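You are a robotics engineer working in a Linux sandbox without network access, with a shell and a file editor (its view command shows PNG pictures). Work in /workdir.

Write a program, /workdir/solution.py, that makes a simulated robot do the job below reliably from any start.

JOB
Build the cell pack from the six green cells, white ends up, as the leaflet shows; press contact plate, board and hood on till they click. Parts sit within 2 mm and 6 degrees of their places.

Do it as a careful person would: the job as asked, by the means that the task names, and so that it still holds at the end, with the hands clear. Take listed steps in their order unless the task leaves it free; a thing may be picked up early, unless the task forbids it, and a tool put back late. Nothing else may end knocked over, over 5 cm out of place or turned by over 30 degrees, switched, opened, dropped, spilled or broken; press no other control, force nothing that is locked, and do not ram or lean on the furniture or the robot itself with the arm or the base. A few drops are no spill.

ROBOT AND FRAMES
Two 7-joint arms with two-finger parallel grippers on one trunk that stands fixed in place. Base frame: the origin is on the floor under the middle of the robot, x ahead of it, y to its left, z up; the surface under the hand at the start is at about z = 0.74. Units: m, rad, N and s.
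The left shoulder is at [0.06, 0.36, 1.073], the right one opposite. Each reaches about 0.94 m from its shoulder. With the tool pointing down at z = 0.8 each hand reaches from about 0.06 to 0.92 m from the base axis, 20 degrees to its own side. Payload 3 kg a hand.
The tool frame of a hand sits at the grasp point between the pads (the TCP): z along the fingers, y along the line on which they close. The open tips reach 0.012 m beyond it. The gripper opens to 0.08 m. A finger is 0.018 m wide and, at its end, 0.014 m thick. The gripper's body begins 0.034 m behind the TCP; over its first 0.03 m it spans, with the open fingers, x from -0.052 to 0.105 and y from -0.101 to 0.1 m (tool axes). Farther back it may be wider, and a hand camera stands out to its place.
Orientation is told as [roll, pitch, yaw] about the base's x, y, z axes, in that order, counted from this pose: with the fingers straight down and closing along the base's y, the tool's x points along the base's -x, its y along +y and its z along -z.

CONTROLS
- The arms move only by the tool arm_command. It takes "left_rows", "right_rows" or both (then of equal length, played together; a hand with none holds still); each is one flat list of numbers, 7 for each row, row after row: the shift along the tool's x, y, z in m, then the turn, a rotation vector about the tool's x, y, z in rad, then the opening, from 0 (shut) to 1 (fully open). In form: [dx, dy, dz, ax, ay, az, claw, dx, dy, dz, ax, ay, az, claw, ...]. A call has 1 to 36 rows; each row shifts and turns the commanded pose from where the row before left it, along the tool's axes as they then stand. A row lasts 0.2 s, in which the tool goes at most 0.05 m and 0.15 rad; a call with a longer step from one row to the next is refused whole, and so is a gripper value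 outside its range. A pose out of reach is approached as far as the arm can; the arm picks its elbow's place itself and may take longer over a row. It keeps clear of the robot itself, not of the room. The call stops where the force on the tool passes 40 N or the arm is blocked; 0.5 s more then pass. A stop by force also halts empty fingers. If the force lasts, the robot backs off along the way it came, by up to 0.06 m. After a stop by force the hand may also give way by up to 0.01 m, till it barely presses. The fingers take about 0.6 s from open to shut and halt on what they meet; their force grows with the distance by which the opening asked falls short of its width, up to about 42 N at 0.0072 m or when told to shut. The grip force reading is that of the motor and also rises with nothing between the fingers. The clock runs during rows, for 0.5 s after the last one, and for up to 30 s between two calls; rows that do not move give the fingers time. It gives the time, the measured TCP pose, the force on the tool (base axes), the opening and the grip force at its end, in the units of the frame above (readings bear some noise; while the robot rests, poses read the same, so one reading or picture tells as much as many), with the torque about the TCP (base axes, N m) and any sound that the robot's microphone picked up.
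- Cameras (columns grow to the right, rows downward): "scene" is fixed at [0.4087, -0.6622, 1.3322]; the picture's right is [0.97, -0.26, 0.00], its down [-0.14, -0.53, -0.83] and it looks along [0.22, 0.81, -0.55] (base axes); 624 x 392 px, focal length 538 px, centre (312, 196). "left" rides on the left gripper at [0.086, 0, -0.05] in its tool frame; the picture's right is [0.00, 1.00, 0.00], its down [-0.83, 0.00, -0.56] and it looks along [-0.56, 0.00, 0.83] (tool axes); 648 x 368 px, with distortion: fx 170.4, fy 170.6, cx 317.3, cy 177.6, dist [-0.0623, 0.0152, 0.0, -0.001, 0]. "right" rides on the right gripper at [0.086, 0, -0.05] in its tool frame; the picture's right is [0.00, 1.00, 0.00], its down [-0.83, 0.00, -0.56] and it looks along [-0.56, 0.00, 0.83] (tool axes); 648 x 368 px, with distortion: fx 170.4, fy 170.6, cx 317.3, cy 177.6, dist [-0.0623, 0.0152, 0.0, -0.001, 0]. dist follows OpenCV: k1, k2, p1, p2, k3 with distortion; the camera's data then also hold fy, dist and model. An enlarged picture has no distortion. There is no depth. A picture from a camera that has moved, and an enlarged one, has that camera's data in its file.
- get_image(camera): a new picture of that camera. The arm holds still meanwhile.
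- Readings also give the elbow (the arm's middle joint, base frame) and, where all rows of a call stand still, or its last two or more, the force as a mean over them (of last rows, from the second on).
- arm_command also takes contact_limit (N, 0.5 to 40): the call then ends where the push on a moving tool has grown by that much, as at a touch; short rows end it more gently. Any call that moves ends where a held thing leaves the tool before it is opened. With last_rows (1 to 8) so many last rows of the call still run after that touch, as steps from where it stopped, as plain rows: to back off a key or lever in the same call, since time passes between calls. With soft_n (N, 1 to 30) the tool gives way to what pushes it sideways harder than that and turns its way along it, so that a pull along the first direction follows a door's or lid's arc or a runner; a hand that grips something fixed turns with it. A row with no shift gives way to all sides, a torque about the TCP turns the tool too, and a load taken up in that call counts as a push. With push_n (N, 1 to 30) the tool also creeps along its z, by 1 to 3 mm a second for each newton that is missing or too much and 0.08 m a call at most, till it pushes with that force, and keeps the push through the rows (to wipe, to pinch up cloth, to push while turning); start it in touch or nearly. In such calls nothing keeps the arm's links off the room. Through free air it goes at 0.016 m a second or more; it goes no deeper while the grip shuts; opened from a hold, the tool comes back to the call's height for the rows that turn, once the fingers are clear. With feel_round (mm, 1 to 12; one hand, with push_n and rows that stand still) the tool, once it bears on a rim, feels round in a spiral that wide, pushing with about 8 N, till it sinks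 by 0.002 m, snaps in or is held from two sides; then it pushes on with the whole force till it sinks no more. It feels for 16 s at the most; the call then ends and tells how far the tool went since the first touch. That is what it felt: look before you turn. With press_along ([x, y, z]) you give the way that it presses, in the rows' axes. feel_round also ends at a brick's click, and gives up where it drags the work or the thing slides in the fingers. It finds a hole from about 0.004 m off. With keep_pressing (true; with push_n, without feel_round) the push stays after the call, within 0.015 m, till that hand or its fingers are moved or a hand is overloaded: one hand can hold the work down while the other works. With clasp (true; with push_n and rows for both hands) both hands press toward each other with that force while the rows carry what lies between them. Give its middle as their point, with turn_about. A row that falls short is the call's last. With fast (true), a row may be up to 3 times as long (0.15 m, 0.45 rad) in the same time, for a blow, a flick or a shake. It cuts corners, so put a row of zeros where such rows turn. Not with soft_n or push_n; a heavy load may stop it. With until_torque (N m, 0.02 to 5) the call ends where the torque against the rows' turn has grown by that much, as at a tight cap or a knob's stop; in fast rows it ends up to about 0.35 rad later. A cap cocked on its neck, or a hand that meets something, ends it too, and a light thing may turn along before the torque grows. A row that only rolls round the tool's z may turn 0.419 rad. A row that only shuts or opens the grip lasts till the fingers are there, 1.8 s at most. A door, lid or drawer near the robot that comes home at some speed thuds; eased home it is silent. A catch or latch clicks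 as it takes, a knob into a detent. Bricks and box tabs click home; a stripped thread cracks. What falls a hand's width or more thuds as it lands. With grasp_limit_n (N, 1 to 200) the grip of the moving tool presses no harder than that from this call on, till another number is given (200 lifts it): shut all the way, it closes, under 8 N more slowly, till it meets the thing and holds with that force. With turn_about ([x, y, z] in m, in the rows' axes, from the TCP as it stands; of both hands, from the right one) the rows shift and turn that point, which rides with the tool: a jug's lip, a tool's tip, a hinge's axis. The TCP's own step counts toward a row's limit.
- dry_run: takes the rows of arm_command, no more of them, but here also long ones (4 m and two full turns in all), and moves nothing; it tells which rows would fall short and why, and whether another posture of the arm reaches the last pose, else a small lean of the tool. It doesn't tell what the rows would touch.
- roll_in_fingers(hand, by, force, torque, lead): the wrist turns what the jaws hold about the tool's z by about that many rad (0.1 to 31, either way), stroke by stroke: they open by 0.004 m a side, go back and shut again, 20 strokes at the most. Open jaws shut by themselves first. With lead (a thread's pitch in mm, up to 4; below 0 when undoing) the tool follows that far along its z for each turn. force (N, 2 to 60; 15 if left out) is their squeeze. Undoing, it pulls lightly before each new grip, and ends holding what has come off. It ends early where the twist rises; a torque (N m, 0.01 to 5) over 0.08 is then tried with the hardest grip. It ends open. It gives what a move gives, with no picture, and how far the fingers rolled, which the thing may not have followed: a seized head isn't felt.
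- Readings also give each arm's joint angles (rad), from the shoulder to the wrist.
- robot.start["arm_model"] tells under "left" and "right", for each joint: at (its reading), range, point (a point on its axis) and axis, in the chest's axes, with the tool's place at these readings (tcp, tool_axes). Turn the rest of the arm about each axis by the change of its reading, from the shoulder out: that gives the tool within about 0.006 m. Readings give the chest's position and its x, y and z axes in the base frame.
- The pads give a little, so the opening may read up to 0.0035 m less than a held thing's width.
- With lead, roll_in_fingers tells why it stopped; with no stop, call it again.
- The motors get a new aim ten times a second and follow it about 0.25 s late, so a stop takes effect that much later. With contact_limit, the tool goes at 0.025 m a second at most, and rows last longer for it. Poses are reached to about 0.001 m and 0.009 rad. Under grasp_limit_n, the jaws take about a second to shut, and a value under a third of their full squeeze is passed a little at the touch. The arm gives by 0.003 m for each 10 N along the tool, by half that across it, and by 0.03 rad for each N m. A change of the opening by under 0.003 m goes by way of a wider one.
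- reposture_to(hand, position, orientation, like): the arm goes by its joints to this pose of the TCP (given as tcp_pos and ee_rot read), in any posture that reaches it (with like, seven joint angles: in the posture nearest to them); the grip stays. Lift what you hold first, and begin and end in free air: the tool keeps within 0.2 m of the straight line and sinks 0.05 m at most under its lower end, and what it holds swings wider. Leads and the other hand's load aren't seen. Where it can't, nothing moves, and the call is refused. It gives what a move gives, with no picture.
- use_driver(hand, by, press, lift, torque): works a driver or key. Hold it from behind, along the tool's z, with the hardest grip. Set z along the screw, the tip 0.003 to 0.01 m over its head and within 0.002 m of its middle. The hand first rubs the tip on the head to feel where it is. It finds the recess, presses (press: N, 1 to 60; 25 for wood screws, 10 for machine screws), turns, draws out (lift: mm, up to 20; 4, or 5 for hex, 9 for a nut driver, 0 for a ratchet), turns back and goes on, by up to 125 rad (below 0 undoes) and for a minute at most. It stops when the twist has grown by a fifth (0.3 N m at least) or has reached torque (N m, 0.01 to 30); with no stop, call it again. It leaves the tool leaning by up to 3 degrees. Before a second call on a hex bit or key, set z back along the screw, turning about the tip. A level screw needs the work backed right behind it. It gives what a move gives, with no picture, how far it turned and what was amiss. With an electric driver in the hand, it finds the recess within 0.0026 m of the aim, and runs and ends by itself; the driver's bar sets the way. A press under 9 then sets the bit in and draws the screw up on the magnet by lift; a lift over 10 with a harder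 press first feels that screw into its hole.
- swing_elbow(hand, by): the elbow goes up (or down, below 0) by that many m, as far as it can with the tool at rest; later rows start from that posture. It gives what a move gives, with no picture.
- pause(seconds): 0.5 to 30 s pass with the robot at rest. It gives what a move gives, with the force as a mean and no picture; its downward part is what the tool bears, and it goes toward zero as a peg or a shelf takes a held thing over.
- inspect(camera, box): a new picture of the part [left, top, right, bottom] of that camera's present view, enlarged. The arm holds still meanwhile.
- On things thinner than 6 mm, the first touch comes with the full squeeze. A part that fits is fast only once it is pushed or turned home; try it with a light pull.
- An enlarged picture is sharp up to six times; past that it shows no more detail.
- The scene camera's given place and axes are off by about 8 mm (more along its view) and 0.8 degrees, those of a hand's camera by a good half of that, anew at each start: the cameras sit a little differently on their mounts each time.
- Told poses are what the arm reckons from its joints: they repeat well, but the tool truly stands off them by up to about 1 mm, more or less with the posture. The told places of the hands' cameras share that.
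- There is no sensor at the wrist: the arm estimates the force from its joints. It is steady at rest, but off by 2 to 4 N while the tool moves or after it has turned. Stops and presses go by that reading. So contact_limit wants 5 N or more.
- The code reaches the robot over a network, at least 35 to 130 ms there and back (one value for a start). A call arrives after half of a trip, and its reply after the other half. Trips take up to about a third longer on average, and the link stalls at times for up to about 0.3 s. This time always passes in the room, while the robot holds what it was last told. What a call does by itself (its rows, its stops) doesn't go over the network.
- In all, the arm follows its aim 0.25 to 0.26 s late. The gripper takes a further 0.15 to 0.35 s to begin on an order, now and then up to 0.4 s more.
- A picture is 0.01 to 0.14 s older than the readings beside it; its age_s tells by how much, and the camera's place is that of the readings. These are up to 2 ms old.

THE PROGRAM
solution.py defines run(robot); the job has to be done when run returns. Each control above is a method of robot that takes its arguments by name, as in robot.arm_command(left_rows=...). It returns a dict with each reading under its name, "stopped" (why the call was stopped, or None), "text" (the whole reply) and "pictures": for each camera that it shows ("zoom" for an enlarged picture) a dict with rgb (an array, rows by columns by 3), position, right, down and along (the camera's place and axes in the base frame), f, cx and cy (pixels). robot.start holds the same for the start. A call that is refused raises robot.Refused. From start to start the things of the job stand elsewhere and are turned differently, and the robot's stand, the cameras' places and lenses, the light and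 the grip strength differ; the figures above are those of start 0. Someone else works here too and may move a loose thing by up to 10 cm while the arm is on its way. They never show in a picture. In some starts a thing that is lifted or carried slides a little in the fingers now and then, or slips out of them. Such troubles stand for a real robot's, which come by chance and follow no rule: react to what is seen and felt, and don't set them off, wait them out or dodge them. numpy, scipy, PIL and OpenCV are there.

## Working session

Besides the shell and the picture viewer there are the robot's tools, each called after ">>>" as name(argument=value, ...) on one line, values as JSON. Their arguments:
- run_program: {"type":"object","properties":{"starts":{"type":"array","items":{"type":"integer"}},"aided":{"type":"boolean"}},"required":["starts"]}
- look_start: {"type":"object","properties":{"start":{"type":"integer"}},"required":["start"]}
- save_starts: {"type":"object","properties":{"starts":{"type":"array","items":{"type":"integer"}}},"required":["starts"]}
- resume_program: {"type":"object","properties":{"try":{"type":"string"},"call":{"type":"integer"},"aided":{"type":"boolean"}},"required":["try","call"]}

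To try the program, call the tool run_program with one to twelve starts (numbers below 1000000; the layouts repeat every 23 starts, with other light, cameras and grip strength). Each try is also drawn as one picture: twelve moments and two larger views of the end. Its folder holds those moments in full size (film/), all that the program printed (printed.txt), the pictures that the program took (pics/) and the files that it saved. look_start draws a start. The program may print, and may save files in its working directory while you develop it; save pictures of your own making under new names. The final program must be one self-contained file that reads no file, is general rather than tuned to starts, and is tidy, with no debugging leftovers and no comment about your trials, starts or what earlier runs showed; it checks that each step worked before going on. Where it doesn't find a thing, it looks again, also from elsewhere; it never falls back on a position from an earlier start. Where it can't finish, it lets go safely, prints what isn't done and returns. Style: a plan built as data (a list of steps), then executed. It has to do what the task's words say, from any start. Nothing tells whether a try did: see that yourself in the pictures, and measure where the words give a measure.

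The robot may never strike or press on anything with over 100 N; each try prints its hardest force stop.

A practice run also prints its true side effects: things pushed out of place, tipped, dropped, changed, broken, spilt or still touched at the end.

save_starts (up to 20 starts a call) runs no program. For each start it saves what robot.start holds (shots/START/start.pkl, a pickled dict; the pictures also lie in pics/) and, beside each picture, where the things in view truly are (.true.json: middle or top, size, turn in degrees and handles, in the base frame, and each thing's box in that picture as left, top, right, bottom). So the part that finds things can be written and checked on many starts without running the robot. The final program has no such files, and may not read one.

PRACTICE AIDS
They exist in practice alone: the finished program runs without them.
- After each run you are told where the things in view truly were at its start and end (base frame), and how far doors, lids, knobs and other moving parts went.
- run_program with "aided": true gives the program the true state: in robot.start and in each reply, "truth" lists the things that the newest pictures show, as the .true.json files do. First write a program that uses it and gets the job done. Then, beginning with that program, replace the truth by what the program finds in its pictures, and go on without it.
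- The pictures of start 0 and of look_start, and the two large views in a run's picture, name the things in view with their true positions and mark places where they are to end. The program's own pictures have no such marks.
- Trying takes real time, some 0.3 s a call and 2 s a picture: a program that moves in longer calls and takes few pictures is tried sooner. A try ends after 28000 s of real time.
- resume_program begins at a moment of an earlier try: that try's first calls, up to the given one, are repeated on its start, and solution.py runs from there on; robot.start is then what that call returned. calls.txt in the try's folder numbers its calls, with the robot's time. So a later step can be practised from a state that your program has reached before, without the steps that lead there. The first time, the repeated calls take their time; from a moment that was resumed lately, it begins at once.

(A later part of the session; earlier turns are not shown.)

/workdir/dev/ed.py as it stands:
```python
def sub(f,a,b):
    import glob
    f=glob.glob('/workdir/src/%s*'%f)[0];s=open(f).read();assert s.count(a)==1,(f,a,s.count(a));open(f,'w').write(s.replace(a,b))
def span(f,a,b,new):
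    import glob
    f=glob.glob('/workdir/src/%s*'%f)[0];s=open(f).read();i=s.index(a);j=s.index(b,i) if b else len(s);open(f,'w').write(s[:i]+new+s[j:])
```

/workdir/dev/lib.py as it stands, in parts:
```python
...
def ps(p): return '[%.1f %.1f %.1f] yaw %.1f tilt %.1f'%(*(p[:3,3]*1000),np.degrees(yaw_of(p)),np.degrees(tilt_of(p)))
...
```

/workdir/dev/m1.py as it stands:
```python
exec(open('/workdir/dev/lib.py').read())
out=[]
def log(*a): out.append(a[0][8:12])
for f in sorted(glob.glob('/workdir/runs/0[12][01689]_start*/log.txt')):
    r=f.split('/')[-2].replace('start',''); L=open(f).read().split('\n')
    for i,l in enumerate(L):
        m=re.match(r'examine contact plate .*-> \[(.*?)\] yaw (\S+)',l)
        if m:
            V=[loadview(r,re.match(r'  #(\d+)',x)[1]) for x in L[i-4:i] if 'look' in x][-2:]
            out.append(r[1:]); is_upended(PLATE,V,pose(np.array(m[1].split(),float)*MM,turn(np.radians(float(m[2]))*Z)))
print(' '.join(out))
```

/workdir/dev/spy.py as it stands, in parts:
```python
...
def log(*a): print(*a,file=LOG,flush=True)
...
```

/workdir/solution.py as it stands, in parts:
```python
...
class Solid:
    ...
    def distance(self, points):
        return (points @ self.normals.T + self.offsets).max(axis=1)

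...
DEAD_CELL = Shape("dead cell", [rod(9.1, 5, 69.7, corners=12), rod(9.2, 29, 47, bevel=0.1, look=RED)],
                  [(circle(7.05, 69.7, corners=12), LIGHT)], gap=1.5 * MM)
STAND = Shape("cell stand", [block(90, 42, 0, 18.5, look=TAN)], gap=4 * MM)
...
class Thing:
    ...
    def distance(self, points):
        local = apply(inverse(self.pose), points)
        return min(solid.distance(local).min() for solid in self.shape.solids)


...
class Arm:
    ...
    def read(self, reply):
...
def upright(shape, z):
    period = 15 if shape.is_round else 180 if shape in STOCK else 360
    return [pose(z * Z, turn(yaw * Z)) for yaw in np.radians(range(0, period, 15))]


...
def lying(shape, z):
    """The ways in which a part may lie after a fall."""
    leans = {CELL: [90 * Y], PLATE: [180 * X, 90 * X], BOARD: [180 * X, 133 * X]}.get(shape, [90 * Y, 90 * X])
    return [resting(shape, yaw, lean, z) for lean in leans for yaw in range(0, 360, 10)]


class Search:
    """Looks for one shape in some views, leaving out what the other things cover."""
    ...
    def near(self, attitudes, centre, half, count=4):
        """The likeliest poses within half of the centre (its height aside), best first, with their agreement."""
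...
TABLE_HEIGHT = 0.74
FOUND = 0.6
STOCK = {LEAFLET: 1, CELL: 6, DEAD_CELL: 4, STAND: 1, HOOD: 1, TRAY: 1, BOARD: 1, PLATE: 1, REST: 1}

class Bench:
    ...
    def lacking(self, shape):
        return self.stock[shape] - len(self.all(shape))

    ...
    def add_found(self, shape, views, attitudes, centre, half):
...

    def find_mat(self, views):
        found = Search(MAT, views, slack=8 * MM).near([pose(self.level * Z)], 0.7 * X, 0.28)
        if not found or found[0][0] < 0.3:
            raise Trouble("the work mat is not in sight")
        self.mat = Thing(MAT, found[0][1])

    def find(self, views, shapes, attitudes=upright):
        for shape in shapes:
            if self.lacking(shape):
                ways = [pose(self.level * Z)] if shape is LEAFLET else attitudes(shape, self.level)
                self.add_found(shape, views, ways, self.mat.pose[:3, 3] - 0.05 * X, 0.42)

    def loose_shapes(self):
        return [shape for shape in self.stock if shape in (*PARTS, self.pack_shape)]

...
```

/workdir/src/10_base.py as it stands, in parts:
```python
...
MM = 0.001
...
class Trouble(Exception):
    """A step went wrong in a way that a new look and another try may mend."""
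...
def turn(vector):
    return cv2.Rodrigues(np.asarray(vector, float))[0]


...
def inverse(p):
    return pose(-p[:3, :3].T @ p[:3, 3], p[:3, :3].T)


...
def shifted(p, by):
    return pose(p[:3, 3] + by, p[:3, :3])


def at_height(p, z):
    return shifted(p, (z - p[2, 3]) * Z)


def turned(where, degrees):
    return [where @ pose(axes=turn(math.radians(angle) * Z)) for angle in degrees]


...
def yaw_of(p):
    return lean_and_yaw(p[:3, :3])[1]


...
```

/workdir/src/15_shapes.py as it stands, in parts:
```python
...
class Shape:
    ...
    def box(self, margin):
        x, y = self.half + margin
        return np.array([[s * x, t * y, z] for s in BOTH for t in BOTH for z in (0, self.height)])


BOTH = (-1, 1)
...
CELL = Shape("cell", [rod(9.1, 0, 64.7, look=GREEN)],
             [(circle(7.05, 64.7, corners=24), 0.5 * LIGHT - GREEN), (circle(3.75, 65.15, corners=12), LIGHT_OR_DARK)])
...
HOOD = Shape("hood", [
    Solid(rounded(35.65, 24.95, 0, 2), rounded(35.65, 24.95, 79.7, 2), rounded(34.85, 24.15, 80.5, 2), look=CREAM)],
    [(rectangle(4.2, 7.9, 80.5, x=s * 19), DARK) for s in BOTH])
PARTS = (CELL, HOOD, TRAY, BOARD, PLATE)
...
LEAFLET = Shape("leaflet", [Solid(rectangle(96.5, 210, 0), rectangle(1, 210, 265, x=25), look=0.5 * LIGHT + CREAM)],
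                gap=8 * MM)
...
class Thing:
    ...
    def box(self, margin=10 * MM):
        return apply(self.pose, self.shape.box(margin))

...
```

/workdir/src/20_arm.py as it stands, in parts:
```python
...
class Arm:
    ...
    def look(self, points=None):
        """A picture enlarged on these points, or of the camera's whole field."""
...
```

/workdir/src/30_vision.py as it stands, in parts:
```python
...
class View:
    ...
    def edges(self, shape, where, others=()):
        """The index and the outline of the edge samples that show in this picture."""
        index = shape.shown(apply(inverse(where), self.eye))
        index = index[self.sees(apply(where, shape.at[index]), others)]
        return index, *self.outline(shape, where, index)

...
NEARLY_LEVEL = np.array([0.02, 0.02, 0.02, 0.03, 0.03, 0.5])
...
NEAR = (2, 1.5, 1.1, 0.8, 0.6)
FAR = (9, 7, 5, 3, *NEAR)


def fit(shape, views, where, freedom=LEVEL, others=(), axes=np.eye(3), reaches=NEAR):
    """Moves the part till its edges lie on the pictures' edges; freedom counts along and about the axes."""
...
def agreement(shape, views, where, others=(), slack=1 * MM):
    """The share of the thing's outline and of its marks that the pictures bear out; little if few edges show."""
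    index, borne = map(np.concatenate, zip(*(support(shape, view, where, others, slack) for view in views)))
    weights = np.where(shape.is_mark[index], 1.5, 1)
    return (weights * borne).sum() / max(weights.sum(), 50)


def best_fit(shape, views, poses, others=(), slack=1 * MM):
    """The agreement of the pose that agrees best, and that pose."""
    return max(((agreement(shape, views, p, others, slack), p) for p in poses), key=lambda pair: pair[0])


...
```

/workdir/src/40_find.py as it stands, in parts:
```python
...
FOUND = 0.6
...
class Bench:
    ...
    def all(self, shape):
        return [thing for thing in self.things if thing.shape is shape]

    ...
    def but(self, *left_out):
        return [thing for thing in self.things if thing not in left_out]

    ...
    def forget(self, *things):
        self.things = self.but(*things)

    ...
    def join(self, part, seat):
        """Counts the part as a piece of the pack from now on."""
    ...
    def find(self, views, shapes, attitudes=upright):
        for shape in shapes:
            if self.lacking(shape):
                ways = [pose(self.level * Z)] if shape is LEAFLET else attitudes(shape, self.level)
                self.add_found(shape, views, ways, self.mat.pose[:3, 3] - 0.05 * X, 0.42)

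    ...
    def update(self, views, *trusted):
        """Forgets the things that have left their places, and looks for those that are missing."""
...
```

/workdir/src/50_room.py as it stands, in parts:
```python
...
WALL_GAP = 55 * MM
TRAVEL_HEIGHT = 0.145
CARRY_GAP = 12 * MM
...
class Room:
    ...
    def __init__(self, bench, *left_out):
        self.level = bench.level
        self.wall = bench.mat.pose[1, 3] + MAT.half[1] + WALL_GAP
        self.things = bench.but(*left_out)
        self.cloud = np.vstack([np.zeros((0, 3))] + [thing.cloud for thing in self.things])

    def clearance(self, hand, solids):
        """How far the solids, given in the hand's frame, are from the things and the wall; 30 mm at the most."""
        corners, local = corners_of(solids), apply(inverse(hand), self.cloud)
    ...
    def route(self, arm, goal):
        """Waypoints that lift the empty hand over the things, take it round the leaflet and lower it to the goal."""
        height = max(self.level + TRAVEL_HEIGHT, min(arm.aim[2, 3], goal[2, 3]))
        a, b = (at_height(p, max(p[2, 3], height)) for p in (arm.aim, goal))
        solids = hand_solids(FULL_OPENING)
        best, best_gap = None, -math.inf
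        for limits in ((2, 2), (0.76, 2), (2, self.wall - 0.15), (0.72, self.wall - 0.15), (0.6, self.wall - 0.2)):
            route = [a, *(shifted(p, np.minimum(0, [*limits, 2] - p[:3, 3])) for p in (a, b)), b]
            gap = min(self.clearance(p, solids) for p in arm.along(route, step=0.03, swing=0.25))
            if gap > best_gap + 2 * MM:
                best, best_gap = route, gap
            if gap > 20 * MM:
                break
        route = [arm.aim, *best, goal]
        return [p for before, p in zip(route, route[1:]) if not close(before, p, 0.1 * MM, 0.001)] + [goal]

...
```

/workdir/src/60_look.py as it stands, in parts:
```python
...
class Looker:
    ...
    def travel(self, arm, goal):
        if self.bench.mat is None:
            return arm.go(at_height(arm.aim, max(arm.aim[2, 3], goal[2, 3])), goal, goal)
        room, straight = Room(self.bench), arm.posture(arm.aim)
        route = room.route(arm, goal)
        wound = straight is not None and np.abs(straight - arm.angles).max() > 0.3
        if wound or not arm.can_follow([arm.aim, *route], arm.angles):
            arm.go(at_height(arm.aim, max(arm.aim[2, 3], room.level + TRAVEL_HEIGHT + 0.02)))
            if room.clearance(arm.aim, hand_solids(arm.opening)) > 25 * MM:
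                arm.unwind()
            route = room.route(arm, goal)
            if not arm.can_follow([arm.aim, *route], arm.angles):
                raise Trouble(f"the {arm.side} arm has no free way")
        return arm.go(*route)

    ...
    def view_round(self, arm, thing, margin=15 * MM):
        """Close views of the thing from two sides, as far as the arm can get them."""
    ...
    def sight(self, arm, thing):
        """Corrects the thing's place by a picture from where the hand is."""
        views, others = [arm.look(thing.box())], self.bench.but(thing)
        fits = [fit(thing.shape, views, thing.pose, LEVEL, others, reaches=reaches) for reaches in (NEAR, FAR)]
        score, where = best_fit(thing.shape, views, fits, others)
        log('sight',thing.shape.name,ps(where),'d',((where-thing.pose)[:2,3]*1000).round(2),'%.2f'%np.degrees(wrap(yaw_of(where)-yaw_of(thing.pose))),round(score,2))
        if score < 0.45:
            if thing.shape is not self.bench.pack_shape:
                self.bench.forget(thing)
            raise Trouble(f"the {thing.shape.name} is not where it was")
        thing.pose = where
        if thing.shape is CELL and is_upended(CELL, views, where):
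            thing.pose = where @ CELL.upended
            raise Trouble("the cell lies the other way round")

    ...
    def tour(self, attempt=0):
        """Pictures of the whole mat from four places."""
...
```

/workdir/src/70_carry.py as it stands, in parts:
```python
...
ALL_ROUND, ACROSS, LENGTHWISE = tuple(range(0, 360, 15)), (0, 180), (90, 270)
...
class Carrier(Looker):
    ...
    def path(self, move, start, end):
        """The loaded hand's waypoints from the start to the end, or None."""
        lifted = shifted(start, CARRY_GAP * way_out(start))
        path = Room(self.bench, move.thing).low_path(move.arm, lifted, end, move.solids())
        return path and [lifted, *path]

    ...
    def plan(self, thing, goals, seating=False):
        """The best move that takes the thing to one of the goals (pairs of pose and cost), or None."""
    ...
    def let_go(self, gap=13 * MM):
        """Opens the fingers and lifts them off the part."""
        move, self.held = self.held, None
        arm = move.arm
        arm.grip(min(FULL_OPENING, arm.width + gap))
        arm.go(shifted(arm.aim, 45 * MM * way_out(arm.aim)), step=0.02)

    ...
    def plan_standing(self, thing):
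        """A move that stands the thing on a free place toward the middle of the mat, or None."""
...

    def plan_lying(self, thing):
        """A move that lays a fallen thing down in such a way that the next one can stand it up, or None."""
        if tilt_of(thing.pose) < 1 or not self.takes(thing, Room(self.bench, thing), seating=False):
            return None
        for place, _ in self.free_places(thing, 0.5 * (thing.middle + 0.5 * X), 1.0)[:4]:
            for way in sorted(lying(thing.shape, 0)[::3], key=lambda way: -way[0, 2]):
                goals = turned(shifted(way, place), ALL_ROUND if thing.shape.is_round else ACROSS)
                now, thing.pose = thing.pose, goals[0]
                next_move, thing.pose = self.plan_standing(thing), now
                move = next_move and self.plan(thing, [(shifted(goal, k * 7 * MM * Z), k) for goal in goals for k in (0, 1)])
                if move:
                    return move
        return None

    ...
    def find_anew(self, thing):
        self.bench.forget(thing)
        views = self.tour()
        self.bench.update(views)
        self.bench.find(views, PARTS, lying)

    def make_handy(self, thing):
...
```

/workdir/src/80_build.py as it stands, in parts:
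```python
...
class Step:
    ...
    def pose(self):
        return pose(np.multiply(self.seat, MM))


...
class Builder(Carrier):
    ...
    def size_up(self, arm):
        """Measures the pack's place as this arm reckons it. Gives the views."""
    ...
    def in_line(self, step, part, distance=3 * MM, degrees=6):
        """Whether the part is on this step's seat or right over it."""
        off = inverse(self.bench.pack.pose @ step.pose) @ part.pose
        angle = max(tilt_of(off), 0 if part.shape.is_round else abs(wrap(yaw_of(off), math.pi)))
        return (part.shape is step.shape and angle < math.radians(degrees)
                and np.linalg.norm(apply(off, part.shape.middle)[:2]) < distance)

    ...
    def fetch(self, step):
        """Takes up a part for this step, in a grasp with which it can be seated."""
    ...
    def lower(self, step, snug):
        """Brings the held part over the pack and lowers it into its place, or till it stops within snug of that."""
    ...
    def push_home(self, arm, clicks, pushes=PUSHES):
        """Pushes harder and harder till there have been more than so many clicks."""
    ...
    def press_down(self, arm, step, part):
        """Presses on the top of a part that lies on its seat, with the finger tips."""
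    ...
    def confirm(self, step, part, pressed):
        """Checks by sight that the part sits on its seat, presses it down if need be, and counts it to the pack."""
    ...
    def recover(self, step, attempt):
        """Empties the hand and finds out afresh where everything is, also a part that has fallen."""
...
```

```bash
cd /workdir && cat src/80_build.py; cat dev/exp.sh dev/spy.py dev/e8.py dev/e9.py dev/e9a.py dev/ed.py dev/brief.sh
```

```text
# ---------------------------------------------------------------- building the pack

@dataclass(eq=False, frozen=True)
class Step:
    """A step of the plan. For a part that goes on the pack it gives, in mm: its seat in the tray's frame, how far
    over that it enters the pack, and the height of the face to press on, with the fingers' spread for that."""
    title: str
    action: str
    shape: Shape = None
    seat: tuple = (0, 0, 0)
    entry: int = 0
    face: float = 0
    spread: float = 0

    @property
    def pose(self):
        return pose(np.multiply(self.seat, MM))


PLAN = [
    Step("find the parts", "survey"),
    Step("stand the tray where both hands reach it", "stand_tray", TRAY),
    *(Step(f"put cell {3 * row + place + 1} into the tray", "put_in", CELL,
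           seat=((place - 1) * PITCH, (0.5 - row) * PITCH, 6.0), entry=18, face=65.1)
      for row in range(2) for place in range(3)),
    Step("press the contact plate on", "press_on", PLATE, seat=(0, 0, 63.0), entry=9, face=9.9, spread=7),
    Step("press the board on", "press_on", BOARD, seat=(0, 0, 73.2), entry=3, face=12.9, spread=24),
    Step("press the hood on", "press_on", HOOD, seat=(0, 0, 5.7), entry=70, face=80.5, spread=24),
]
ATTEMPTS = 7
PUSHES = (10, 18, 26)


class Builder(Carrier):
    """Does the steps of the plan."""

    def __init__(self, robot):
        super().__init__(robot)
        self.sized_by = None

    def stand_tray(self, _step):
        for _ in range(4):
            tray = self.bench.pack
            goals = [(goal, cost + 0.6 * abs(goal[0, 0])) for goal, cost in self.standing_goals(tray, 0.48 * X, 3.0)
                     if self.is_shared(goal[:3, 3], 45 * MM)]
            move = self.plan(tray, goals)
            if move:
                self.shift(move)
                self.size_up(move.arm)
                return
            self.make_handy(tray)
        raise Trouble("the tray can't be brought to the middle")

    def size_up(self, arm):
        """Measures the pack's place as this arm reckons it. Gives the views."""
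        pack = self.bench.pack
        others = self.bench.but(pack)
        if pack.shape is TRAY:
            pack.pose = max(turned(pack.pose, ACROSS), key=lambda way: way[0, 1])
        views = self.view_round(arm, Thing(HOOD, shifted(pack.pose, 4 * MM * Z)))
        freedom = LEVEL + [0, 0, 2 * MM, 0, 0, 0]
        fits = [fit(pack.shape, views, pack.pose, freedom, others, reaches=reaches) for reaches in ((3, *NEAR), FAR)]
        score, where = best_fit(pack.shape, views, fits, others)
        log('size',ps(where),'d',((where-pack.pose)[:3,3]*1000).round(2),round(score,2))
        if score < 0.45:
            raise Trouble("the pack is not where it was")
        pack.pose, self.sized_by = where, arm
        return views

    def seats(self, step):
        """The poses in the room in which the part sits right."""
        return turned(self.bench.pack.pose @ step.pose, ALL_ROUND if step.shape.is_round else ACROSS)

    def over_pack(self, seat):
        pack = self.bench.pack
        return at_height(seat, pack.pose[2, 3] + pack.shape.height + CARRY_GAP)

    def in_line(self, step, part, distance=3 * MM, degrees=6):
        """Whether the part is on this step's seat or right over it."""
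        off = inverse(self.bench.pack.pose @ step.pose) @ part.pose
        angle = max(tilt_of(off), 0 if part.shape.is_round else abs(wrap(yaw_of(off), math.pi)))
        return (part.shape is step.shape and angle < math.radians(degrees)
                and np.linalg.norm(apply(off, part.shape.middle)[:2]) < distance)

    def on_seat(self, step):
        """The part that has got onto this step's seat already, or None."""
        return next((part for part in self.bench.all(step.shape) if self.in_line(step, part)), None)

    def fetch(self, step):
        """Takes up a part for this step, in a grasp with which it can be seated."""
        for _ in range(5):
            parts = [part for part in self.bench.all(step.shape) if not any(self.in_line(s, part) for s in PLAN)]
            if not parts:
                raise Trouble(f"no loose {step.shape.name} is in sight")
            parts.sort(key=lambda part: (tilt_of(part.pose) > 1, apart(part.pose, self.bench.pack.pose)))
            for board in self.bench.all(BOARD):
                if step.shape is PLATE and apart(board.pose, parts[0].pose) < 0.085:
                    self.examine(board)
            if step.shape in (PLATE, BOARD) or tilt_of(parts[0].pose) > 0.01:
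                self.examine(parts[0])
            goals = [(self.over_pack(seat), 0) for seat in self.seats(step)]
            moves = (self.plan(part, goals, seating=True) for part in parts if not self.burdens(part))
            move = next(filter(None, moves), None)
            if move:
                if self.sized_by is not move.arm:
                    self.size_up(move.arm)
                self.pick(move)
                return move.thing
            self.make_handy((self.burdens(parts[0]) or parts)[0])
        raise Trouble(f"the {step.shape.name} can't be taken up upright")

    def burdens(self, part):
        """The loose parts that lie on this one."""
        above = np.vstack([part.cloud + rise * Z for rise in np.arange(2, 22, 1.5) * MM])
        return [other for other in self.bench.but(part) if other.shape in PARTS and other.middle[2] > part.middle[2]
                and apart(other.pose, part.pose) < 0.1 and other.distance(above) < 0]

    def seating_hand(self, step):
        """The hand's pose with the held part on its seat."""
        move = self.held
        yaw = yaw_of(move.arm.aim @ move.in_hand)
        seat = min(self.seats(step), key=lambda seat: abs(wrap(yaw_of(seat) - yaw)))
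        return move.hand(pose(seat[:3, 3], turn(yaw * Z)) if step.shape.is_round else seat)

    def shortfall(self, step, hand):
        """How far over its seat the part is to stop: the fingers don't fit between the cells."""
        if step.shape is not CELL:
            return -2 * MM
        tops = self.bench.pack.pose[2, 3] + (step.seat[2] + step.face + 0.8) * MM
        short = tops - apply(hand, corners_of(finger_solids(18)))[:, 2].min()
        if short > (step.entry - 3) * MM:
            raise Trouble("the cell sits too deep in the fingers to reach its pocket")
        return short

    def lower(self, step, snug):
        """Brings the held part over the pack and lowers it into its place, or till it stops within snug of that."""
        move = self.held
        arm, hand = move.arm, move.hand(move.goal)
        span = 0 if step.shape.is_round else np.ptp(apply(move.in_hand, step.shape.corners)[:, 0])
        viewpoints = (shifted(hand, -share * span * hand[:3, 0]) for share in (1, 0.75, 0.5))
        viewpoint = next((p for p in viewpoints if arm.reaches(p) and self.way_to(p)), hand)
        self.carry(viewpoint)
        for _ in range(3):
            if not self.sight_held():
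                raise Trouble(f"the {step.shape.name} doesn't sit in the fingers as it should")
            self.sight(arm, self.bench.pack)
            hand = self.seating_hand(step)
            end = shifted(hand, self.shortfall(step, hand) * Z)
            height = max(arm.aim[2, 3], move.hand(self.over_pack(hand @ move.in_hand))[2, 3])
            arm.go(at_height(arm.aim, height), at_height(hand, height), step=0.02)
            offset = arm.settle(shifted(hand, (step.entry + 4) * MM * Z), move.in_hand[:3, 3])
            self.check_hold()
            arm.move(*[shifted(end, offset)] * 2, step=0.003, contact_limit=6)
            self.check_hold()
            log('DOWN',((arm.pose-end)[:3,3]*1000).round(2),'short %.1f'%((end-hand)[2,3]*1000))
            if arm.pose[2, 3] - end[2, 3] < snug:
                return
            arm.go(at_height(arm.aim, height), *[at_height(viewpoint, height)] * 2, step=0.02)
            self.check_hold()
        raise Trouble(f"the {step.shape.name} doesn't go into its place")

    def push_home(self, arm, clicks, pushes=PUSHES):
        """Pushes harder and harder till there have been more than so many clicks."""
        for force in pushes:
            arm.move(*[arm.aim] * 8, push_n=force)
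            log('PUSH',force,'%.1f'%(arm.pose[2,3]*1000),arm.clicks-clicks)
            if arm.clicks > clicks:
                break
        arm.move(*[arm.aim] * 5, push_n=2)

    def press_down(self, arm, step, part):
        """Presses on the top of a part that lies on its seat, with the finger tips."""
        hands = turned(part.pose @ pose((step.face + 12) * MM * Z, TOOL_DOWN), LENGTHWISE)
        hands = [pose(hand[:3, 3], tool_axes(arm.lean_and_yaw(hand)[1])) for hand in hands]
        hand = min(hands, key=lambda hand: (not arm.reaches(hand), abs(arm.lean_and_yaw(hand)[1])))
        arm.opening = step.spread * MM
        self.travel(arm, shifted(hand, 30 * MM * Z))
        offset, clicks = arm.settle(shifted(hand, 5 * MM * Z), within=0.8 * MM), arm.clicks
        lowest = self.bench.pack.pose[2, 3] + (step.seat[2] + step.face + 12 - 3) * MM
        if not arm.move(*[at_height(shifted(hand, offset), lowest)] * 2, step=0.003, contact_limit=6):
            raise Trouble(f"the fingers feel no {step.shape.name} on the pack")
        self.push_home(arm, clicks, PUSHES[:1] if step.shape is CELL else PUSHES)
        arm.go(shifted(arm.aim, 30 * MM * Z), step=0.02)

    def confirm(self, step, part, pressed):
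        """Checks by sight that the part sits on its seat, presses it down if need be, and counts it to the pack."""
        arm, pack = self.busy, self.bench.pack
        for _ in range(3):
            views = self.size_up(arm)
            seat, others = pack.pose @ step.pose, self.bench.but(part, None if step.shape is CELL else pack)
            starts = [part.pose] + [shifted(seat, rise * MM * Z) for rise in range(0, min(step.entry, 18), 5)]
            fits = [fit(step.shape, views, start, NEARLY_LEVEL, others, reaches=(3, *NEAR)) for start in starts]
            score, part.pose = best_fit(step.shape, views, fits, others)
            log('REL',step.shape.name,ps(inverse(seat)@part.pose),round(score,2),pressed)
            if score < FOUND or not self.in_line(step, part):
                self.bench.forget(part)
                raise Trouble(f"the {step.shape.name} is not on its seat")
            if pressed and self.in_line(step, part, 2 * MM, 4) and part.pose[2, 3] - seat[2, 3] < 1.5 * MM:
                self.bench.join(part, step.pose)
                return
            self.press_down(arm, step, part)
            pressed = True
        raise Trouble(f"the {step.shape.name} doesn't go home")

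    def put_in(self, step):
        """A cell is let go once its foot is in the pocket, and slides down the rest of it."""
        cell = self.on_seat(step)
        if cell is None:
            cell = self.fetch(step)
            self.lower(step, 1.2 * MM)
            cell.pose = self.bench.pack.pose @ step.pose
            self.let_go()
        self.confirm(step, cell, pressed=True)

    def press_on(self, step):
        part, clicked = self.on_seat(step), False
        if part is None:
            part = self.fetch(step)
            clicks = self.busy.clicks
            self.lower(step, 8 * MM)
            self.push_home(self.busy, clicks)
            part.pose = self.bench.pack.pose @ step.pose
            self.let_go(8 * MM)
            clicked = self.busy.clicks > clicks
        self.confirm(step, part, pressed=clicked)

    def recover(self, step, attempt):
        """Empties the hand and finds out afresh where everything is, also a part that has fallen."""
        self.empty_hand()
        if step.shape is None:
            return
        bench, views, self.sized_by = self.bench, self.tour(attempt), None
        bench.update(views, *bench.all(bench.pack_shape))
        bench.find(views, PARTS, lying)
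        if bench.lacking(step.shape):
            heights = np.linspace(step.seat[2], step.seat[2] + step.entry, math.ceil(step.entry / 10) + 1)
            bench.find_on_pack(views, step.shape, heights * MM)
        if any(bench.has_left(pack, views) for pack in bench.all(bench.pack_shape)):
            bench.update(views)

    def do(self, step):
        """Tries a step, with a new look at the bench after each trouble. Tells whether it got done."""
        for attempt in range(ATTEMPTS):
            try:
                log('STEP',step.title,attempt)
                if attempt:
                    self.recover(step, attempt)
                getattr(self, step.action)(step)
                return True
            except (Trouble, self.robot.Refused) as trouble:
                log('TROUBLE',trouble)
                print(f"{step.title}: {trouble}")
        return False

    def withdraw(self):
        """Lets go of what is still held and takes both hands away from the work."""
        for action in (self.empty_hand, *(functools.partial(self.park, arm) for arm in self.arms)):
            try:
                action()
            except (Trouble, self.robot.Refused) as trouble:
                print(f"take the hands away: {trouble}")


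def run(robot):
    builder, to_do = Builder(robot), list(PLAN)
    while to_do and builder.do(to_do[0]):
        to_do.pop(0)
    builder.withdraw()
    for step in to_do:
        print(f"Not done: {step.title}")
    if not to_do:
        print("The cell pack is built.")
#!/bin/bash
cd /workdir; cat src/[0-9]*.py dev/spy.py dev/$1 > solution.py


# ---- development hooks
import pickle, time
np.set_printoptions(precision=4,suppress=True,linewidth=200)
def ps(p): return '[%.1f %.1f %.1f] yaw %.1f tilt %.1f'%(*(p[:3,3]*1000),np.degrees(yaw_of(p)),np.degrees(tilt_of(p)))
LOG=open('log.txt','w')
def log(*a): print(*a,file=LOG,flush=True)
class Spy:
    def __init__(s,r): s.r=r; s.start=r.start; s.Refused=r.Refused; s.n=0; s.truth=None
    def __getattr__(s,name):
        def call(**kw):
            s.n+=1; rep=getattr(s.r,name)(**kw); s.truth=rep.get('truth')
            if name=='arm_command':
                h='left' if 'left_rows' in kw else 'right'
                extra=[l for l in rep['text'].split('\n') if not l.startswith(('left_','right_','chest','time','left joints','right joints','stops so far'))]
                log('  #%d %.1f %s n%d'%(s.n,rep['time'],h[0],len(kw[h+'_rows'])//7),np.round(np.array(rep[h+'_tcp_pos'])*1000,1),rep[h+'_ee_rot'],'E',np.round(np.array(rep[h+'_elbow'])*1000).astype(int),'F',rep[h+'_force'],'w',rep[h+'_gripper_width'],rep[h+'_grip_force'],{k:v for k,v in kw.items() if 'rows' not in k} or '',' | '.join(e.split('; the commanded')[0].replace('the force on the tool changed by as much as was asked','touch') for e in extra))
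            elif name=='reposture_to': log('  #%d %.1f repost'%(s.n,rep['time']),kw['hand'],rep[kw['hand']+'_joint angles'],np.round(kw['like'],2),rep['stopped'])
            return rep
        return call
_look=Arm.look
def _spy_look(self,*a,**k):
    v=_look(self,*a,**k); v.n=self.robot.n
    pickle.dump(dict(png=cv2.imencode('.png',v.rgb.astype(np.uint8))[1],f=v.f,cx=v.centre[0],cy=v.centre[1],hand=v.hand,camera=v.camera,width=self.width,side=self.side,truth=self.robot.truth),open('v%04d.pkl'%v.n,'wb'))
    log('  #%d look f=%d'%(v.n,v.f))
    return v
Arm.look=_spy_look
def ms(m): return str(((m[:3,3]-CAMERA_MOUNT[:3,3])*1000).round(2))+str((turn_vector(m[:3,:3]@CAMERA_MOUNT[:3,:3].T)*1000).round(1))
SH={'cell tray':TRAY,'green cell':CELL,'contact plate':PLATE,'usb board':BOARD,'case hood':HOOD,'cell stand':STAND,'dead cell':DEAD_CELL,'board rest':REST,'leaflet':LEAFLET}
_run=run
def run(robot):
    robot=Spy(robot); t=time.time()
    try: _run(robot)
    except Exception:
        import traceback; log('CRASH',traceback.format_exc()); raise
    log('END calls',robot.n,'real %.0f'%(time.time()-t),'cpu %.0f'%time.process_time(),'MB',__import__('resource').getrusage(0).ru_maxrss//1024)
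# development only: lets chosen parts fall near the pack, to exercise the recovery code
_carry=Carrier.carry; _do=Builder.do
def do(self,step):
    if not hasattr(self,'rng'):
        self.rng=np.random.default_rng(int(abs(self.robot.start['left_tcp_pos'][0]*1e4)+abs(self.robot.start['pictures']['left']['f']*100)))
        self.drops=CHOOSE(self.rng)
    self.drop=self.drops.get(PLAN.index(step)); return _do(self,step)
def carry(self,end):
    if self.drop is None or (self.held.goal[2,3]<0.79 and self.held.thing.shape is not TRAY): return _carry(self,end)
    arm=self.held.arm; path=self.way_to(end); back,self.drop=self.drop,None
    k=max([1]+[i for i,p in enumerate(path) if np.linalg.norm((p-end)[:2,3])>=back])
    arm.go(*path[:k+1],step=0.022,swing=0.125)
    log('INJECT',self.held.thing.shape.name,'back %.0f'%(back*1000),ps(inverse(self.bench.pack.pose)@arm.pose@self.held.in_hand))
    arm.grip(min(0.08,arm.width+0.008))
    raise Trouble('test drop')
Builder.do=do; Carrier.carry=carry
def CHOOSE(r): return {8:r.uniform(0,.03),9:r.uniform(0,.03),10:r.uniform(0,.03)}
def sub(f,a,b):
    import glob
    f=glob.glob('/workdir/src/%s*'%f)[0];s=open(f).read();assert s.count(a)==1,(f,a,s.count(a));open(f,'w').write(s.replace(a,b))
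def span(f,a,b,new):
    import glob
    f=glob.glob('/workdir/src/%s*'%f)[0];s=open(f).read();i=s.index(a);j=s.index(b,i) if b else len(s);open(f,'w').write(s[:i]+new+s[j:])
#!/bin/bash
# brief.sh NNN : injected drops and what followed
for f in /workdir/runs/$1_start*/log.txt; do echo "== $f"; awk '/^STEP stand/{f=1} f' $f | grep '^INJECT\|^TROUBLE\|^found\|^on pack\|^gone\|^CRASH\|^END' | grep -v 'test drop' | cut -c1-130 | uniq -c | head -${2:-14}; done
```

```bash
cd /workdir && python3 - <<'E'
import glob,re,collections,numpy as np
d=collections.defaultdict(list)
for f in glob.glob('runs/0[12][0-9]_start*/log.txt'):
    if int(f[5:8])<18: continue
    for l in open(f):
        m=re.match(r'REL (.*) \[(\S+) (\S+) (\S+)\] yaw (\S+) tilt (\S+) (\S+) (\S+)',l)
        if m: d[m[1],m[8]].append([float(x) for x in m.groups()[1:7]])
for k,v in d.items():
    v=np.array(v); print(k,len(v)); print(np.percentile(v,[0,5,50,95,100],axis=0).round(2))
E
grep -l 'found hood \[222' runs/02*/log.txt; grep -v '^  #\|^size\|^groove' runs/022_start43/log.txt | tail -32 | cut -c1-190
```

```text
('cell', 'True') 221
[[-1.6  -0.9  -0.5  -1.3   0.    0.82]
 [-0.8  -0.3  -0.3  -0.5   0.2   0.86]
 [ 0.1   0.4   0.    0.    0.6   0.94]
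 [ 0.9   1.3   0.2   0.7   1.2   0.99]
 [ 1.4   1.6   0.3   1.2   1.4   1.  ]]
('contact plate', 'True') 33
[[-0.5  -0.3  -0.8  -0.7   0.    0.89]
 [-0.24 -0.2  -0.68 -0.48  0.1   0.9 ]
 [ 0.1   0.   -0.1  -0.1   0.3   0.97]
 [ 0.4   0.28  0.5   0.4   0.7   0.99]
 [ 0.4   0.6   0.7   0.7   0.7   0.99]]
('board', 'True') 30
[[-0.5  -0.6  -0.2  -1.1   0.2   0.83]
 [-0.16 -0.4  -0.1  -0.74  0.25  0.88]
 [ 0.    0.4   0.25  0.1   0.7   0.94]
 [ 0.15  0.6   0.95  0.8   1.35  0.98]
 [ 0.3   0.6   1.4   0.9   1.5   0.98]]
('hood', 'True') 31
[[-0.5  -2.4   0.   -0.8   0.1   0.94]
 [-0.4  -1.    0.   -0.4   0.15  0.94]
 [ 0.3  -0.5   0.2  -0.1   0.2   0.97]
 [ 1.9  -0.1   1.    0.95  0.6   0.99]
 [ 3.2   0.3   1.3   3.5   0.8   1.  ]]
('board', 'False') 2
[[ 0.1   0.   -0.1  -0.2   0.3   0.96]
 [ 0.1   0.02 -0.02 -0.17  0.3   0.96]
 [ 0.1   0.25  0.65  0.1   0.35  0.97]
 [ 0.1   0.48  1.32  0.37  0.4   0.98]
 [ 0.1   0.5   1.4   0.4   0.4   0.98]]
runs/022_start43/log.txt
examine hood [607.5 -41.1 764.9] yaw 120.0 tilt 90.0 -> [607.7 -41.1 764.9] yaw 119.9 tilt 90.0 0.97
plan hood left 46 71.3 from [660.2 -10.9 764.9] yaw 29.9 tilt 40.0 to [643.1 -21.6 800.6] yaw 30.0 tilt 50.0 cost 1.93 gap 30.0
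sight hood [606.7 -39.8 764.9] yaw 119.9 tilt 90.0 d [-0.95  1.34] -0.00 1.0
held hood [-47.0 0.0 -38.5] yaw 89.8 tilt 50.0 -> [-47.1 -0.1 -39.0] yaw 89.9 tilt 50.3 0.84
plan hood left 58 49.9 from [643.3 -20.7 810.0] yaw -60.0 tilt 0.0 to [480.8 -1.2 908.3] yaw -90.7 tilt 0.0 cost 0.08 gap 30.0
sight hood [643.0 -21.1 740.0] yaw 120.1 tilt 0.0 d [-0.3 -0.4] 0.06 0.99
held hood [0.4 -0.2 -70.2] yaw 179.8 tilt 0.3 -> [1.2 -0.4 -70.7] yaw 179.7 tilt 0.5 0.96
sight pack [480.5 -1.7 740.0] yaw -90.7 tilt 0.0 d [ 0.08 -0.94] 0.06 1.0
DOWN [ 0.13 -0.88  2.04] short -2.0
PUSH 10 816.4 1
REL hood [1.9 -0.9 0.9] yaw 0.4 tilt 0.3 0.96 True
PUSH 10 838.4 0
PUSH 18 838.3 0
PUSH 26 838.3 0
REL hood [1.9 -1.1 1.3] yaw 1.5 tilt 0.2 0.96 True
PUSH 10 838.4 0
PUSH 18 838.3 0
PUSH 26 838.2 0
REL hood [3.2 -2.4 1.1] yaw 3.5 tilt 0.3 0.96 True
TROUBLE the hood is not on its seat
STEP press the hood on 5
found hood [483.6 -4.7 746.4] yaw 89.3 tilt 0.2 0.91
plan hood right 58 49.9 from [483.6 -4.5 816.4] yaw 89.3 tilt 0.2 to [485.6 -0.4 907.0] yaw 85.9 tilt 0.0 cost 0.37 gap 6.3
sight hood [484.6 -5.2 746.4] yaw 89.3 tilt 0.2 d [ 0.93 -0.55] 0.01 0.96
held hood [-0.2 0.1 -70.6] yaw 0.2 tilt 0.1 -> [-0.1 0.2 -71.1] yaw 0.3 tilt 0.2 0.93
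sight pack [484.2 -1.0 738.9] yaw -90.7 tilt 0.0 d [-0.93  3.54] 0.26 0.01
TROUBLE the pack is not where it was
STEP press the hood on 6
found hood [643.2 -62.1 745.9] yaw 85.7 tilt 0.3 0.89
gone pack [485.2 -4.5 738.9] yaw -91.0 tilt 0.0
TROUBLE no pack is in sight
END calls 720 real 1318 cpu 186 MB 245
```

```bash
cd /workdir && grep -v '^  #\|^size\|^groove' runs/022_start43/log.txt | grep -n -B3 -A22 'found hood \[222' | cut -c1-200; python3 - <<'E'
import sys; sys.path.insert(0,'dev')
from ed import *
# hidden from the hand's place
sub('60','''        """Corrects the thing's place by a picture from where the hand is."""
        views, others = [arm.look(thing.box())], self.bench.but(thing)
''','''        """Corrects the thing's place by a picture from where the hand is, unless it is hidden from there."""
        views, others = [arm.look(thing.box())], self.bench.but(thing)
        if len(views[0].edges(thing.shape, thing.pose, others)[0]) < ENOUGH_EDGES:
            log('sight hidden',thing.shape.name)
            return
''')
sub('30','''max(weights.sum(), 50)''','''max(weights.sum(), ENOUGH_EDGES)''')
sub('30','''FAR = (9, 7, 5, 3, *NEAR)
''','''FAR = (9, 7, 5, 3, *NEAR)
ENOUGH_EDGES = 50
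''')
E
cat dev/lib.py
```

```text
158-sight hood [435.1 116.9 764.9] yaw 50.8 tilt 90.0 d [ 0.62 -0.17] -0.27 0.97
159-TROUBLE the left hand stopped: the held thing left the tool
160-STEP press the hood on 2
161:found hood [222.2 -27.5 740.0] yaw 49.2 tilt 0.0 0.68
162-plan hood right 58 49.9 from [222.2 -27.5 810.0] yaw 49.2 tilt 0.0 to [482.1 -2.6 908.0] yaw 89.1 tilt 0.0 cost 0.07 gap 30.0
163-sight hood [216.4 -29.9 740.0] yaw 53.7 tilt 0.0 d [-5.84 -2.43] 4.47 0.38
164-TROUBLE the hood is not where it was
165-STEP press the hood on 3
166-found hood [497.2 112.7 764.9] yaw 58.4 tilt 90.0 0.91
167-examine hood [497.2 112.7 764.9] yaw 58.4 tilt 90.0 -> [496.1 113.7 764.9] yaw 58.5 tilt 90.0 0.95
168-plan hood left 58 71.3 from [558.0 75.8 764.9] yaw -31.5 tilt 40.0 to [643.1 -21.6 812.6] yaw -60.0 tilt 50.0 cost 1.68 gap 10.9
169-sight hood [496.5 113.7 764.9] yaw 58.4 tilt 90.0 d [ 0.37 -0.01] -0.07 1.0
170-held hood [-55.8 0.0 -46.5] yaw 90.0 tilt 50.2 -> [-55.1 0.3 -46.7] yaw 89.7 tilt 50.2 0.87
171-plan hood left 58 49.9 from [643.8 -21.0 810.0] yaw 30.0 tilt 0.0 to [482.2 -2.5 908.1] yaw -90.8 tilt 0.0 cost 0.04 gap 30.0
172-sight hood [643.4 -20.2 740.0] yaw 30.1 tilt 0.0 d [-0.43  0.83] 0.08 0.74
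173-TROUBLE the left hand stopped: the held thing left the tool
174-STEP press the hood on 4
175-found hood [378.7 -135.3 764.9] yaw 101.6 tilt 90.0 0.93
176-examine hood [378.7 -135.3 764.9] yaw 101.6 tilt 90.0 -> [379.7 -135.8 764.9] yaw 101.3 tilt 90.0 0.98
177-plan hood left 46 49.9 from [643.1 -21.6 801.0] yaw 30.0 tilt 40.0 to [617.8 58.4 780.2] yaw -0.0 tilt 50.0 cost 2.31 gap 30.0
178-plan hood left 46 71.3 from [660.8 -11.4 764.9] yaw 30.0 tilt 40.0 to [643.1 -21.6 800.6] yaw 30.0 tilt 50.0 cost 1.93 gap 30.0
179-plan hood right 46 71.3 from [433.7 -124.9 764.9] yaw 11.3 tilt 0.0 to [655.9 -14.2 764.9] yaw 30.0 tilt 0.0 cost 0.47 gap 20.1
180-sight hood [379.4 -136.0 764.9] yaw 101.5 tilt 90.0 d [-0.34 -0.28] 0.16 1.0
181-held hood [-55.1 0.1 0.6] yaw 89.9 tilt 90.4 -> [-55.2 0.1 0.6] yaw 89.9 tilt 90.3 0.94
182-examine hood [610.4 -40.8 764.9] yaw 120.0 tilt 90.0 -> [610.4 -41.0 764.9] yaw 119.9 tilt 90.0 0.96
183-plan hood left 46 49.9 from [643.1 -21.6 801.0] yaw 30.0 tilt 40.0 to [617.8 58.4 780.2] yaw -0.0 tilt 50.0 cost 2.31 gap 30.0
import glob,pickle,sys,time
for f in sorted(glob.glob('/workdir/src/[0-9]*.py')): exec(compile(open(f).read(),f,'exec'))
np.set_printoptions(precision=4,suppress=True,linewidth=200)
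def log(*a): print(*a)
def draw(view,items,others=(),g=0.6,slack=0.5*MM):
    im=np.clip(255*(view.rgb[...,::-1]/max(np.percentile(view.rgb,99),60))**g,0,255).astype(np.uint8).copy()
    for shape,where in items:
        idx,pts,px,n=view.edges(shape,where,others); _,s=support(shape,view,where,others,slack)
        for p,ok in zip(px,s): cv2.circle(im,tuple(int(v*8) for v in p),7,(0,255,255) if ok>0.5 else (0,0,255),-1,cv2.LINE_AA,3)
    return im[::-1,::-1] if view.hand is not None else im
def sheet(ims,cols=3,sc=1,name='/workdir/dev/v.png'):
    ims=[cv2.resize(np.ascontiguousarray(i),None,fx=sc,fy=sc,interpolation=cv2.INTER_AREA) for i in ims]
    h=max(i.shape[0] for i in ims);w=max(i.shape[1] for i in ims)
    W=np.zeros((h*((len(ims)+cols-1)//cols),w*cols,3),np.uint8)
    for k,i in enumerate(ims): W[k//cols*h:k//cols*h+i.shape[0],k%cols*w:k%cols*w+i.shape[1]]=i
    cv2.imwrite(name,W)
def ps(p): return '[%.1f %.1f %.1f] yaw %.1f tilt %.1f'%(*(p[:3,3]*1000),np.degrees(yaw_of(p)),np.degrees(tilt_of(p)))
def ms(m): d=inverse(CAMERA_MOUNT)@m; return str(((m[:3,3]-CAMERA_MOUNT[:3,3])*1000).round(2))+str((turn_vector(m[:3,:3]@CAMERA_MOUNT[:3,:3].T)*1000).round(1))
def rundir(r): a=str(r).split('_'); return glob.glob('/workdir/runs/%03d_start%s'%(int(a[0]),a[1] if len(a)>1 else '*'))[0]
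def loadview(r,n):
    d=pickle.load(open(rundir(r)+'/v%04d.pkl'%int(n),'rb'));d['rgb']=cv2.imdecode(d['png'],1)
    v=View(d,d['camera'],d['hand'],d['width']);v.n=int(n);v.truth=d['truth'];v.side=d['side'];return v
def viewnums(r): return sorted(int(f[-8:-4]) for f in glob.glob(rundir(r)+'/v[0-9]*.pkl'))
def label(im,t): im=np.ascontiguousarray(im);cv2.putText(im,str(t),(3,16),0,0.55,(0,255,255),1);return im
```

```bash
cd /workdir && python3 - <<'E'
import sys; sys.path.insert(0,'dev')
from ed import *
sub('60',"round(score,2))\n        if score < 0.45:\n            if thing.shape is not","round(score,2),len(views[0].edges(thing.shape, thing.pose, others)[0]))\n        if score < 0.45:\n            if thing.shape is not")
# --- confirm / on_seat
span('80','    def on_seat(self, step):','    def fetch(','''    def measure(self, step, part):
        """Measures how a part lies on the pack."""
        pack = self.bench.pack
        covers = part.shape is HOOD and part.pose[2, 3] < pack.pose[2, 3] + 25 * MM
        views = self.view_round(self.busy, part) if covers else self.size_up(self.busy)
        others = self.bench.but(part, None if part.shape is CELL else pack)
        starts = [shifted(pack.pose @ step.pose, rise * MM * Z) for rise in range(0, min(step.entry, 18), 5)]
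        fits = [fit(part.shape, views, start, NEARLY_LEVEL, others, reaches=(3, *NEAR)) for start in starts]
        fits.append(fit(part.shape, views, part.pose, NEARLY_LEVEL, others, reaches=FAR))
        score, part.pose = best_fit(part.shape, views, fits, others)
        log('REL',step.shape.name,ps(inverse(pack.pose@step.pose)@part.pose),round(score,2),covers)
        if score < FOUND:
            self.bench.forget(part)
            raise Trouble(f"the {part.shape.name} is not on its seat")
        if covers:
            # The pack is hidden now, and can only be where the hood is.
            ways = turned(at_height(pose(part.middle, turn(yaw_of(part.pose) * Z)), pack.pose[2, 3]), ACROSS)
            pack.pose = max(ways, key=lambda way: way[:3, 0] @ pack.pose[:3, 0])

    def on_seat(self, step):
        """The part that has got onto this step's seat already, or None."""
        for part in self.bench.all(step.shape):
            if self.in_line(step, part, 8 * MM, 12):
                self.measure(step, part)
                if self.in_line(step, part):
                    return part
        return None

''')
span('80','    def confirm(self','    def recover(','''    def confirm(self, step, part, pressed):
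        """Makes sure that a part just measured is home, presses it down if it isn't, and counts it to the pack."""
        for _ in range(3):
            if not self.in_line(step, part):
                raise Trouble(f"the {step.shape.name} is not on its seat")
            rise = (part.pose - self.bench.pack.pose @ step.pose)[2, 3]
            if pressed and self.in_line(step, part, 2 * MM, 4) and -3 * MM < rise < 1.5 * MM:
                self.bench.join(part, step.pose)
                return
            self.press_down(self.busy, step, part)
            self.measure(step, part)
            pressed = True
        raise Trouble(f"the {step.shape.name} doesn't go home")

    def put_in(self, step):
        """A cell is let go once its foot is in the pocket, and slides down the rest of it."""
        cell = self.on_seat(step)
        if cell is None:
            cell = self.fetch(step)
            self.lower(step, 1.2 * MM)
            cell.pose = self.bench.pack.pose @ step.pose
            self.let_go()
            self.measure(step, cell)
        self.confirm(step, cell, pressed=True)

    def press_on(self, step):
        part, clicked = self.on_seat(step), False
        if part is None:
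            part = self.fetch(step)
            clicks = self.busy.clicks
            self.lower(step, 8 * MM)
            self.push_home(self.busy, clicks)
            part.pose = self.bench.pack.pose @ step.pose
            self.let_go(8 * MM)
            clicked = self.busy.clicks > clicks
            self.measure(step, part)
        self.confirm(step, part, pressed=clicked)

''')
sub('80','ATTEMPTS = 7','ATTEMPTS = 10')
sub('80','''        bench.update(views, *bench.all(bench.pack_shape))
        bench.find(views, PARTS, lying)
''','''        bench.update(views, *bench.all(bench.pack_shape))
''')
sub('70','''        views = self.tour()
        self.bench.update(views)
        self.bench.find(views, PARTS, lying)
''','''        self.bench.update(self.tour())
''')
# --- margin for the second move of a fallen part
sub('70','''                now, thing.pose = thing.pose, goals[0]
                next_move, thing.pose = self.plan_standing(thing), now
                move = next_move and self.plan(thing, [(shifted(goal, k * 7 * MM * Z), k) for goal in goals for k in (0, 1)])
                if move:
                    return move
''','''                if all(self.could_stand(thing, shifted(goals[0], s * 5 * MM * (X - Y))) for s in BOTH):
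                    if move := self.plan(thing, [(shifted(goal, k * 7 * MM * Z), k) for goal in goals for k in (0, 1)]):
                        return move
''')
sub('70','''    def plan_lying(self, thing):''','''    def could_stand(self, thing, where):
        """Whether the thing could be stood up if it lay like this."""
        now, thing.pose = thing.pose, where
        move, thing.pose = self.plan_standing(thing), now
        return move is not None

    def plan_lying(self, thing):''')
# --- travel height over whatever is there
sub('50','''        self.cloud = np.vstack([np.zeros((0, 3))] + [thing.cloud for thing in self.things])
''','''        self.cloud = np.vstack([np.zeros((0, 3))] + [thing.cloud for thing in self.things])
        tops = [thing.box(0)[:, 2].max() for thing in self.things if thing.shape is not LEAFLET]
        self.travel_height = max([self.level + 0.1, *tops]) + TRAVEL_GAP
''')
sub('50','TRAVEL_HEIGHT = 0.145','TRAVEL_GAP = 45 * MM')
sub('50','max(self.level + TRAVEL_HEIGHT, min(','max(self.travel_height, min(')
sub('60','room.level + TRAVEL_HEIGHT + 0.02','room.travel_height + 0.02')
E
grep -n "TRAVEL_HEIGHT\|\.find(\|add_found\|\.update(" src/*.py dev/plansim.py dev/m1.py
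```

```text
src/40_find.py:158:    def add_found(self, shape, views, attitudes, centre, half):
src/40_find.py:179:                self.add_found(shape, views, ways, self.mat.pose[:3, 3] - 0.05 * X, 0.42)
src/40_find.py:209:        self.find([view for view in views if close(view.camera, views[0].camera, 0.01, 0.1)], self.stock)
src/40_find.py:227:        self.find(views, [shape for shape in self.stock if shape in wanted or not self.all(shape)])
src/60_look.py:162:        bench.update(views)
src/60_look.py:163:        bench.find(views, [DEAD_CELL])
src/60_look.py:167:                bench.update(self.tour(attempt))
src/70_carry.py:343:        self.bench.update(self.tour())
src/80_build.py:255:        bench.update(views, *bench.all(bench.pack_shape))
src/80_build.py:260:            bench.update(views)
```

```bash
cd /workdir && python3 - <<'E'
import sys; sys.path.insert(0,'dev')
from ed import *
span('40','    def add_found(','    def find_mat(','''    def admit(self, shape, found, least):
        """Takes the best of the found poses for the things that are lacking, where no other thing is."""
        for score, where in sorted(found, key=lambda result: -result[0]):
            thing = Thing(shape, where)
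            points = np.vstack([thing.cloud, thing.middle])
            solid = [other for other in self.things if {other.shape, shape} != {STAND, DEAD_CELL}]
            apart_from_all = all(other.distance(points) > (-3 if other.shape is shape else -5) * MM for other in solid)
            if score > least and self.lacking(shape) and apart_from_all:
                self.things = [*self.things, thing]
                log('found',shape.name,ps(where),round(score,2))

''')
span('40','    def find(self, views','    def loose_shapes(','''    def find(self, views, shapes, fallen=()):
        """Looks all over the mat for what is lacking of these shapes; those in fallen may also be lying."""
        for shape in filter(self.lacking, shapes):
            search = Search(shape, views, self.things, slack=(5 if shape is LEAFLET else 2.5) * MM)
            scope = self.mat.pose[:3, 3] - 0.05 * X, 0.42, 2 * self.lacking(shape) + 4
            found = search.near([pose(self.level * Z)] if shape is LEAFLET else upright(shape, self.level), *scope)
            self.admit(shape, found, SURE)
            if shape in fallen and self.lacking(shape):
                found += search.near(lying(shape, self.level), *scope)
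            self.admit(shape, found, FOUND)

''')
sub('40','FOUND = 0.6\n','FOUND, SURE = 0.6, 0.8\n')
sub('40','if shape in wanted or not self.all(shape)])','if shape in wanted or not self.all(shape)], PARTS)')
E
cat > dev/e9a.py <<'E'
def CHOOSE(r): return {int(r.integers(2,8)):r.uniform(0,.01),int(r.integers(8,11)):0.0}
E
bash dev/exp.sh e8.py; python3 -c "import ast;ast.parse(open('solution.py').read())"
```

```text
(no output)
```

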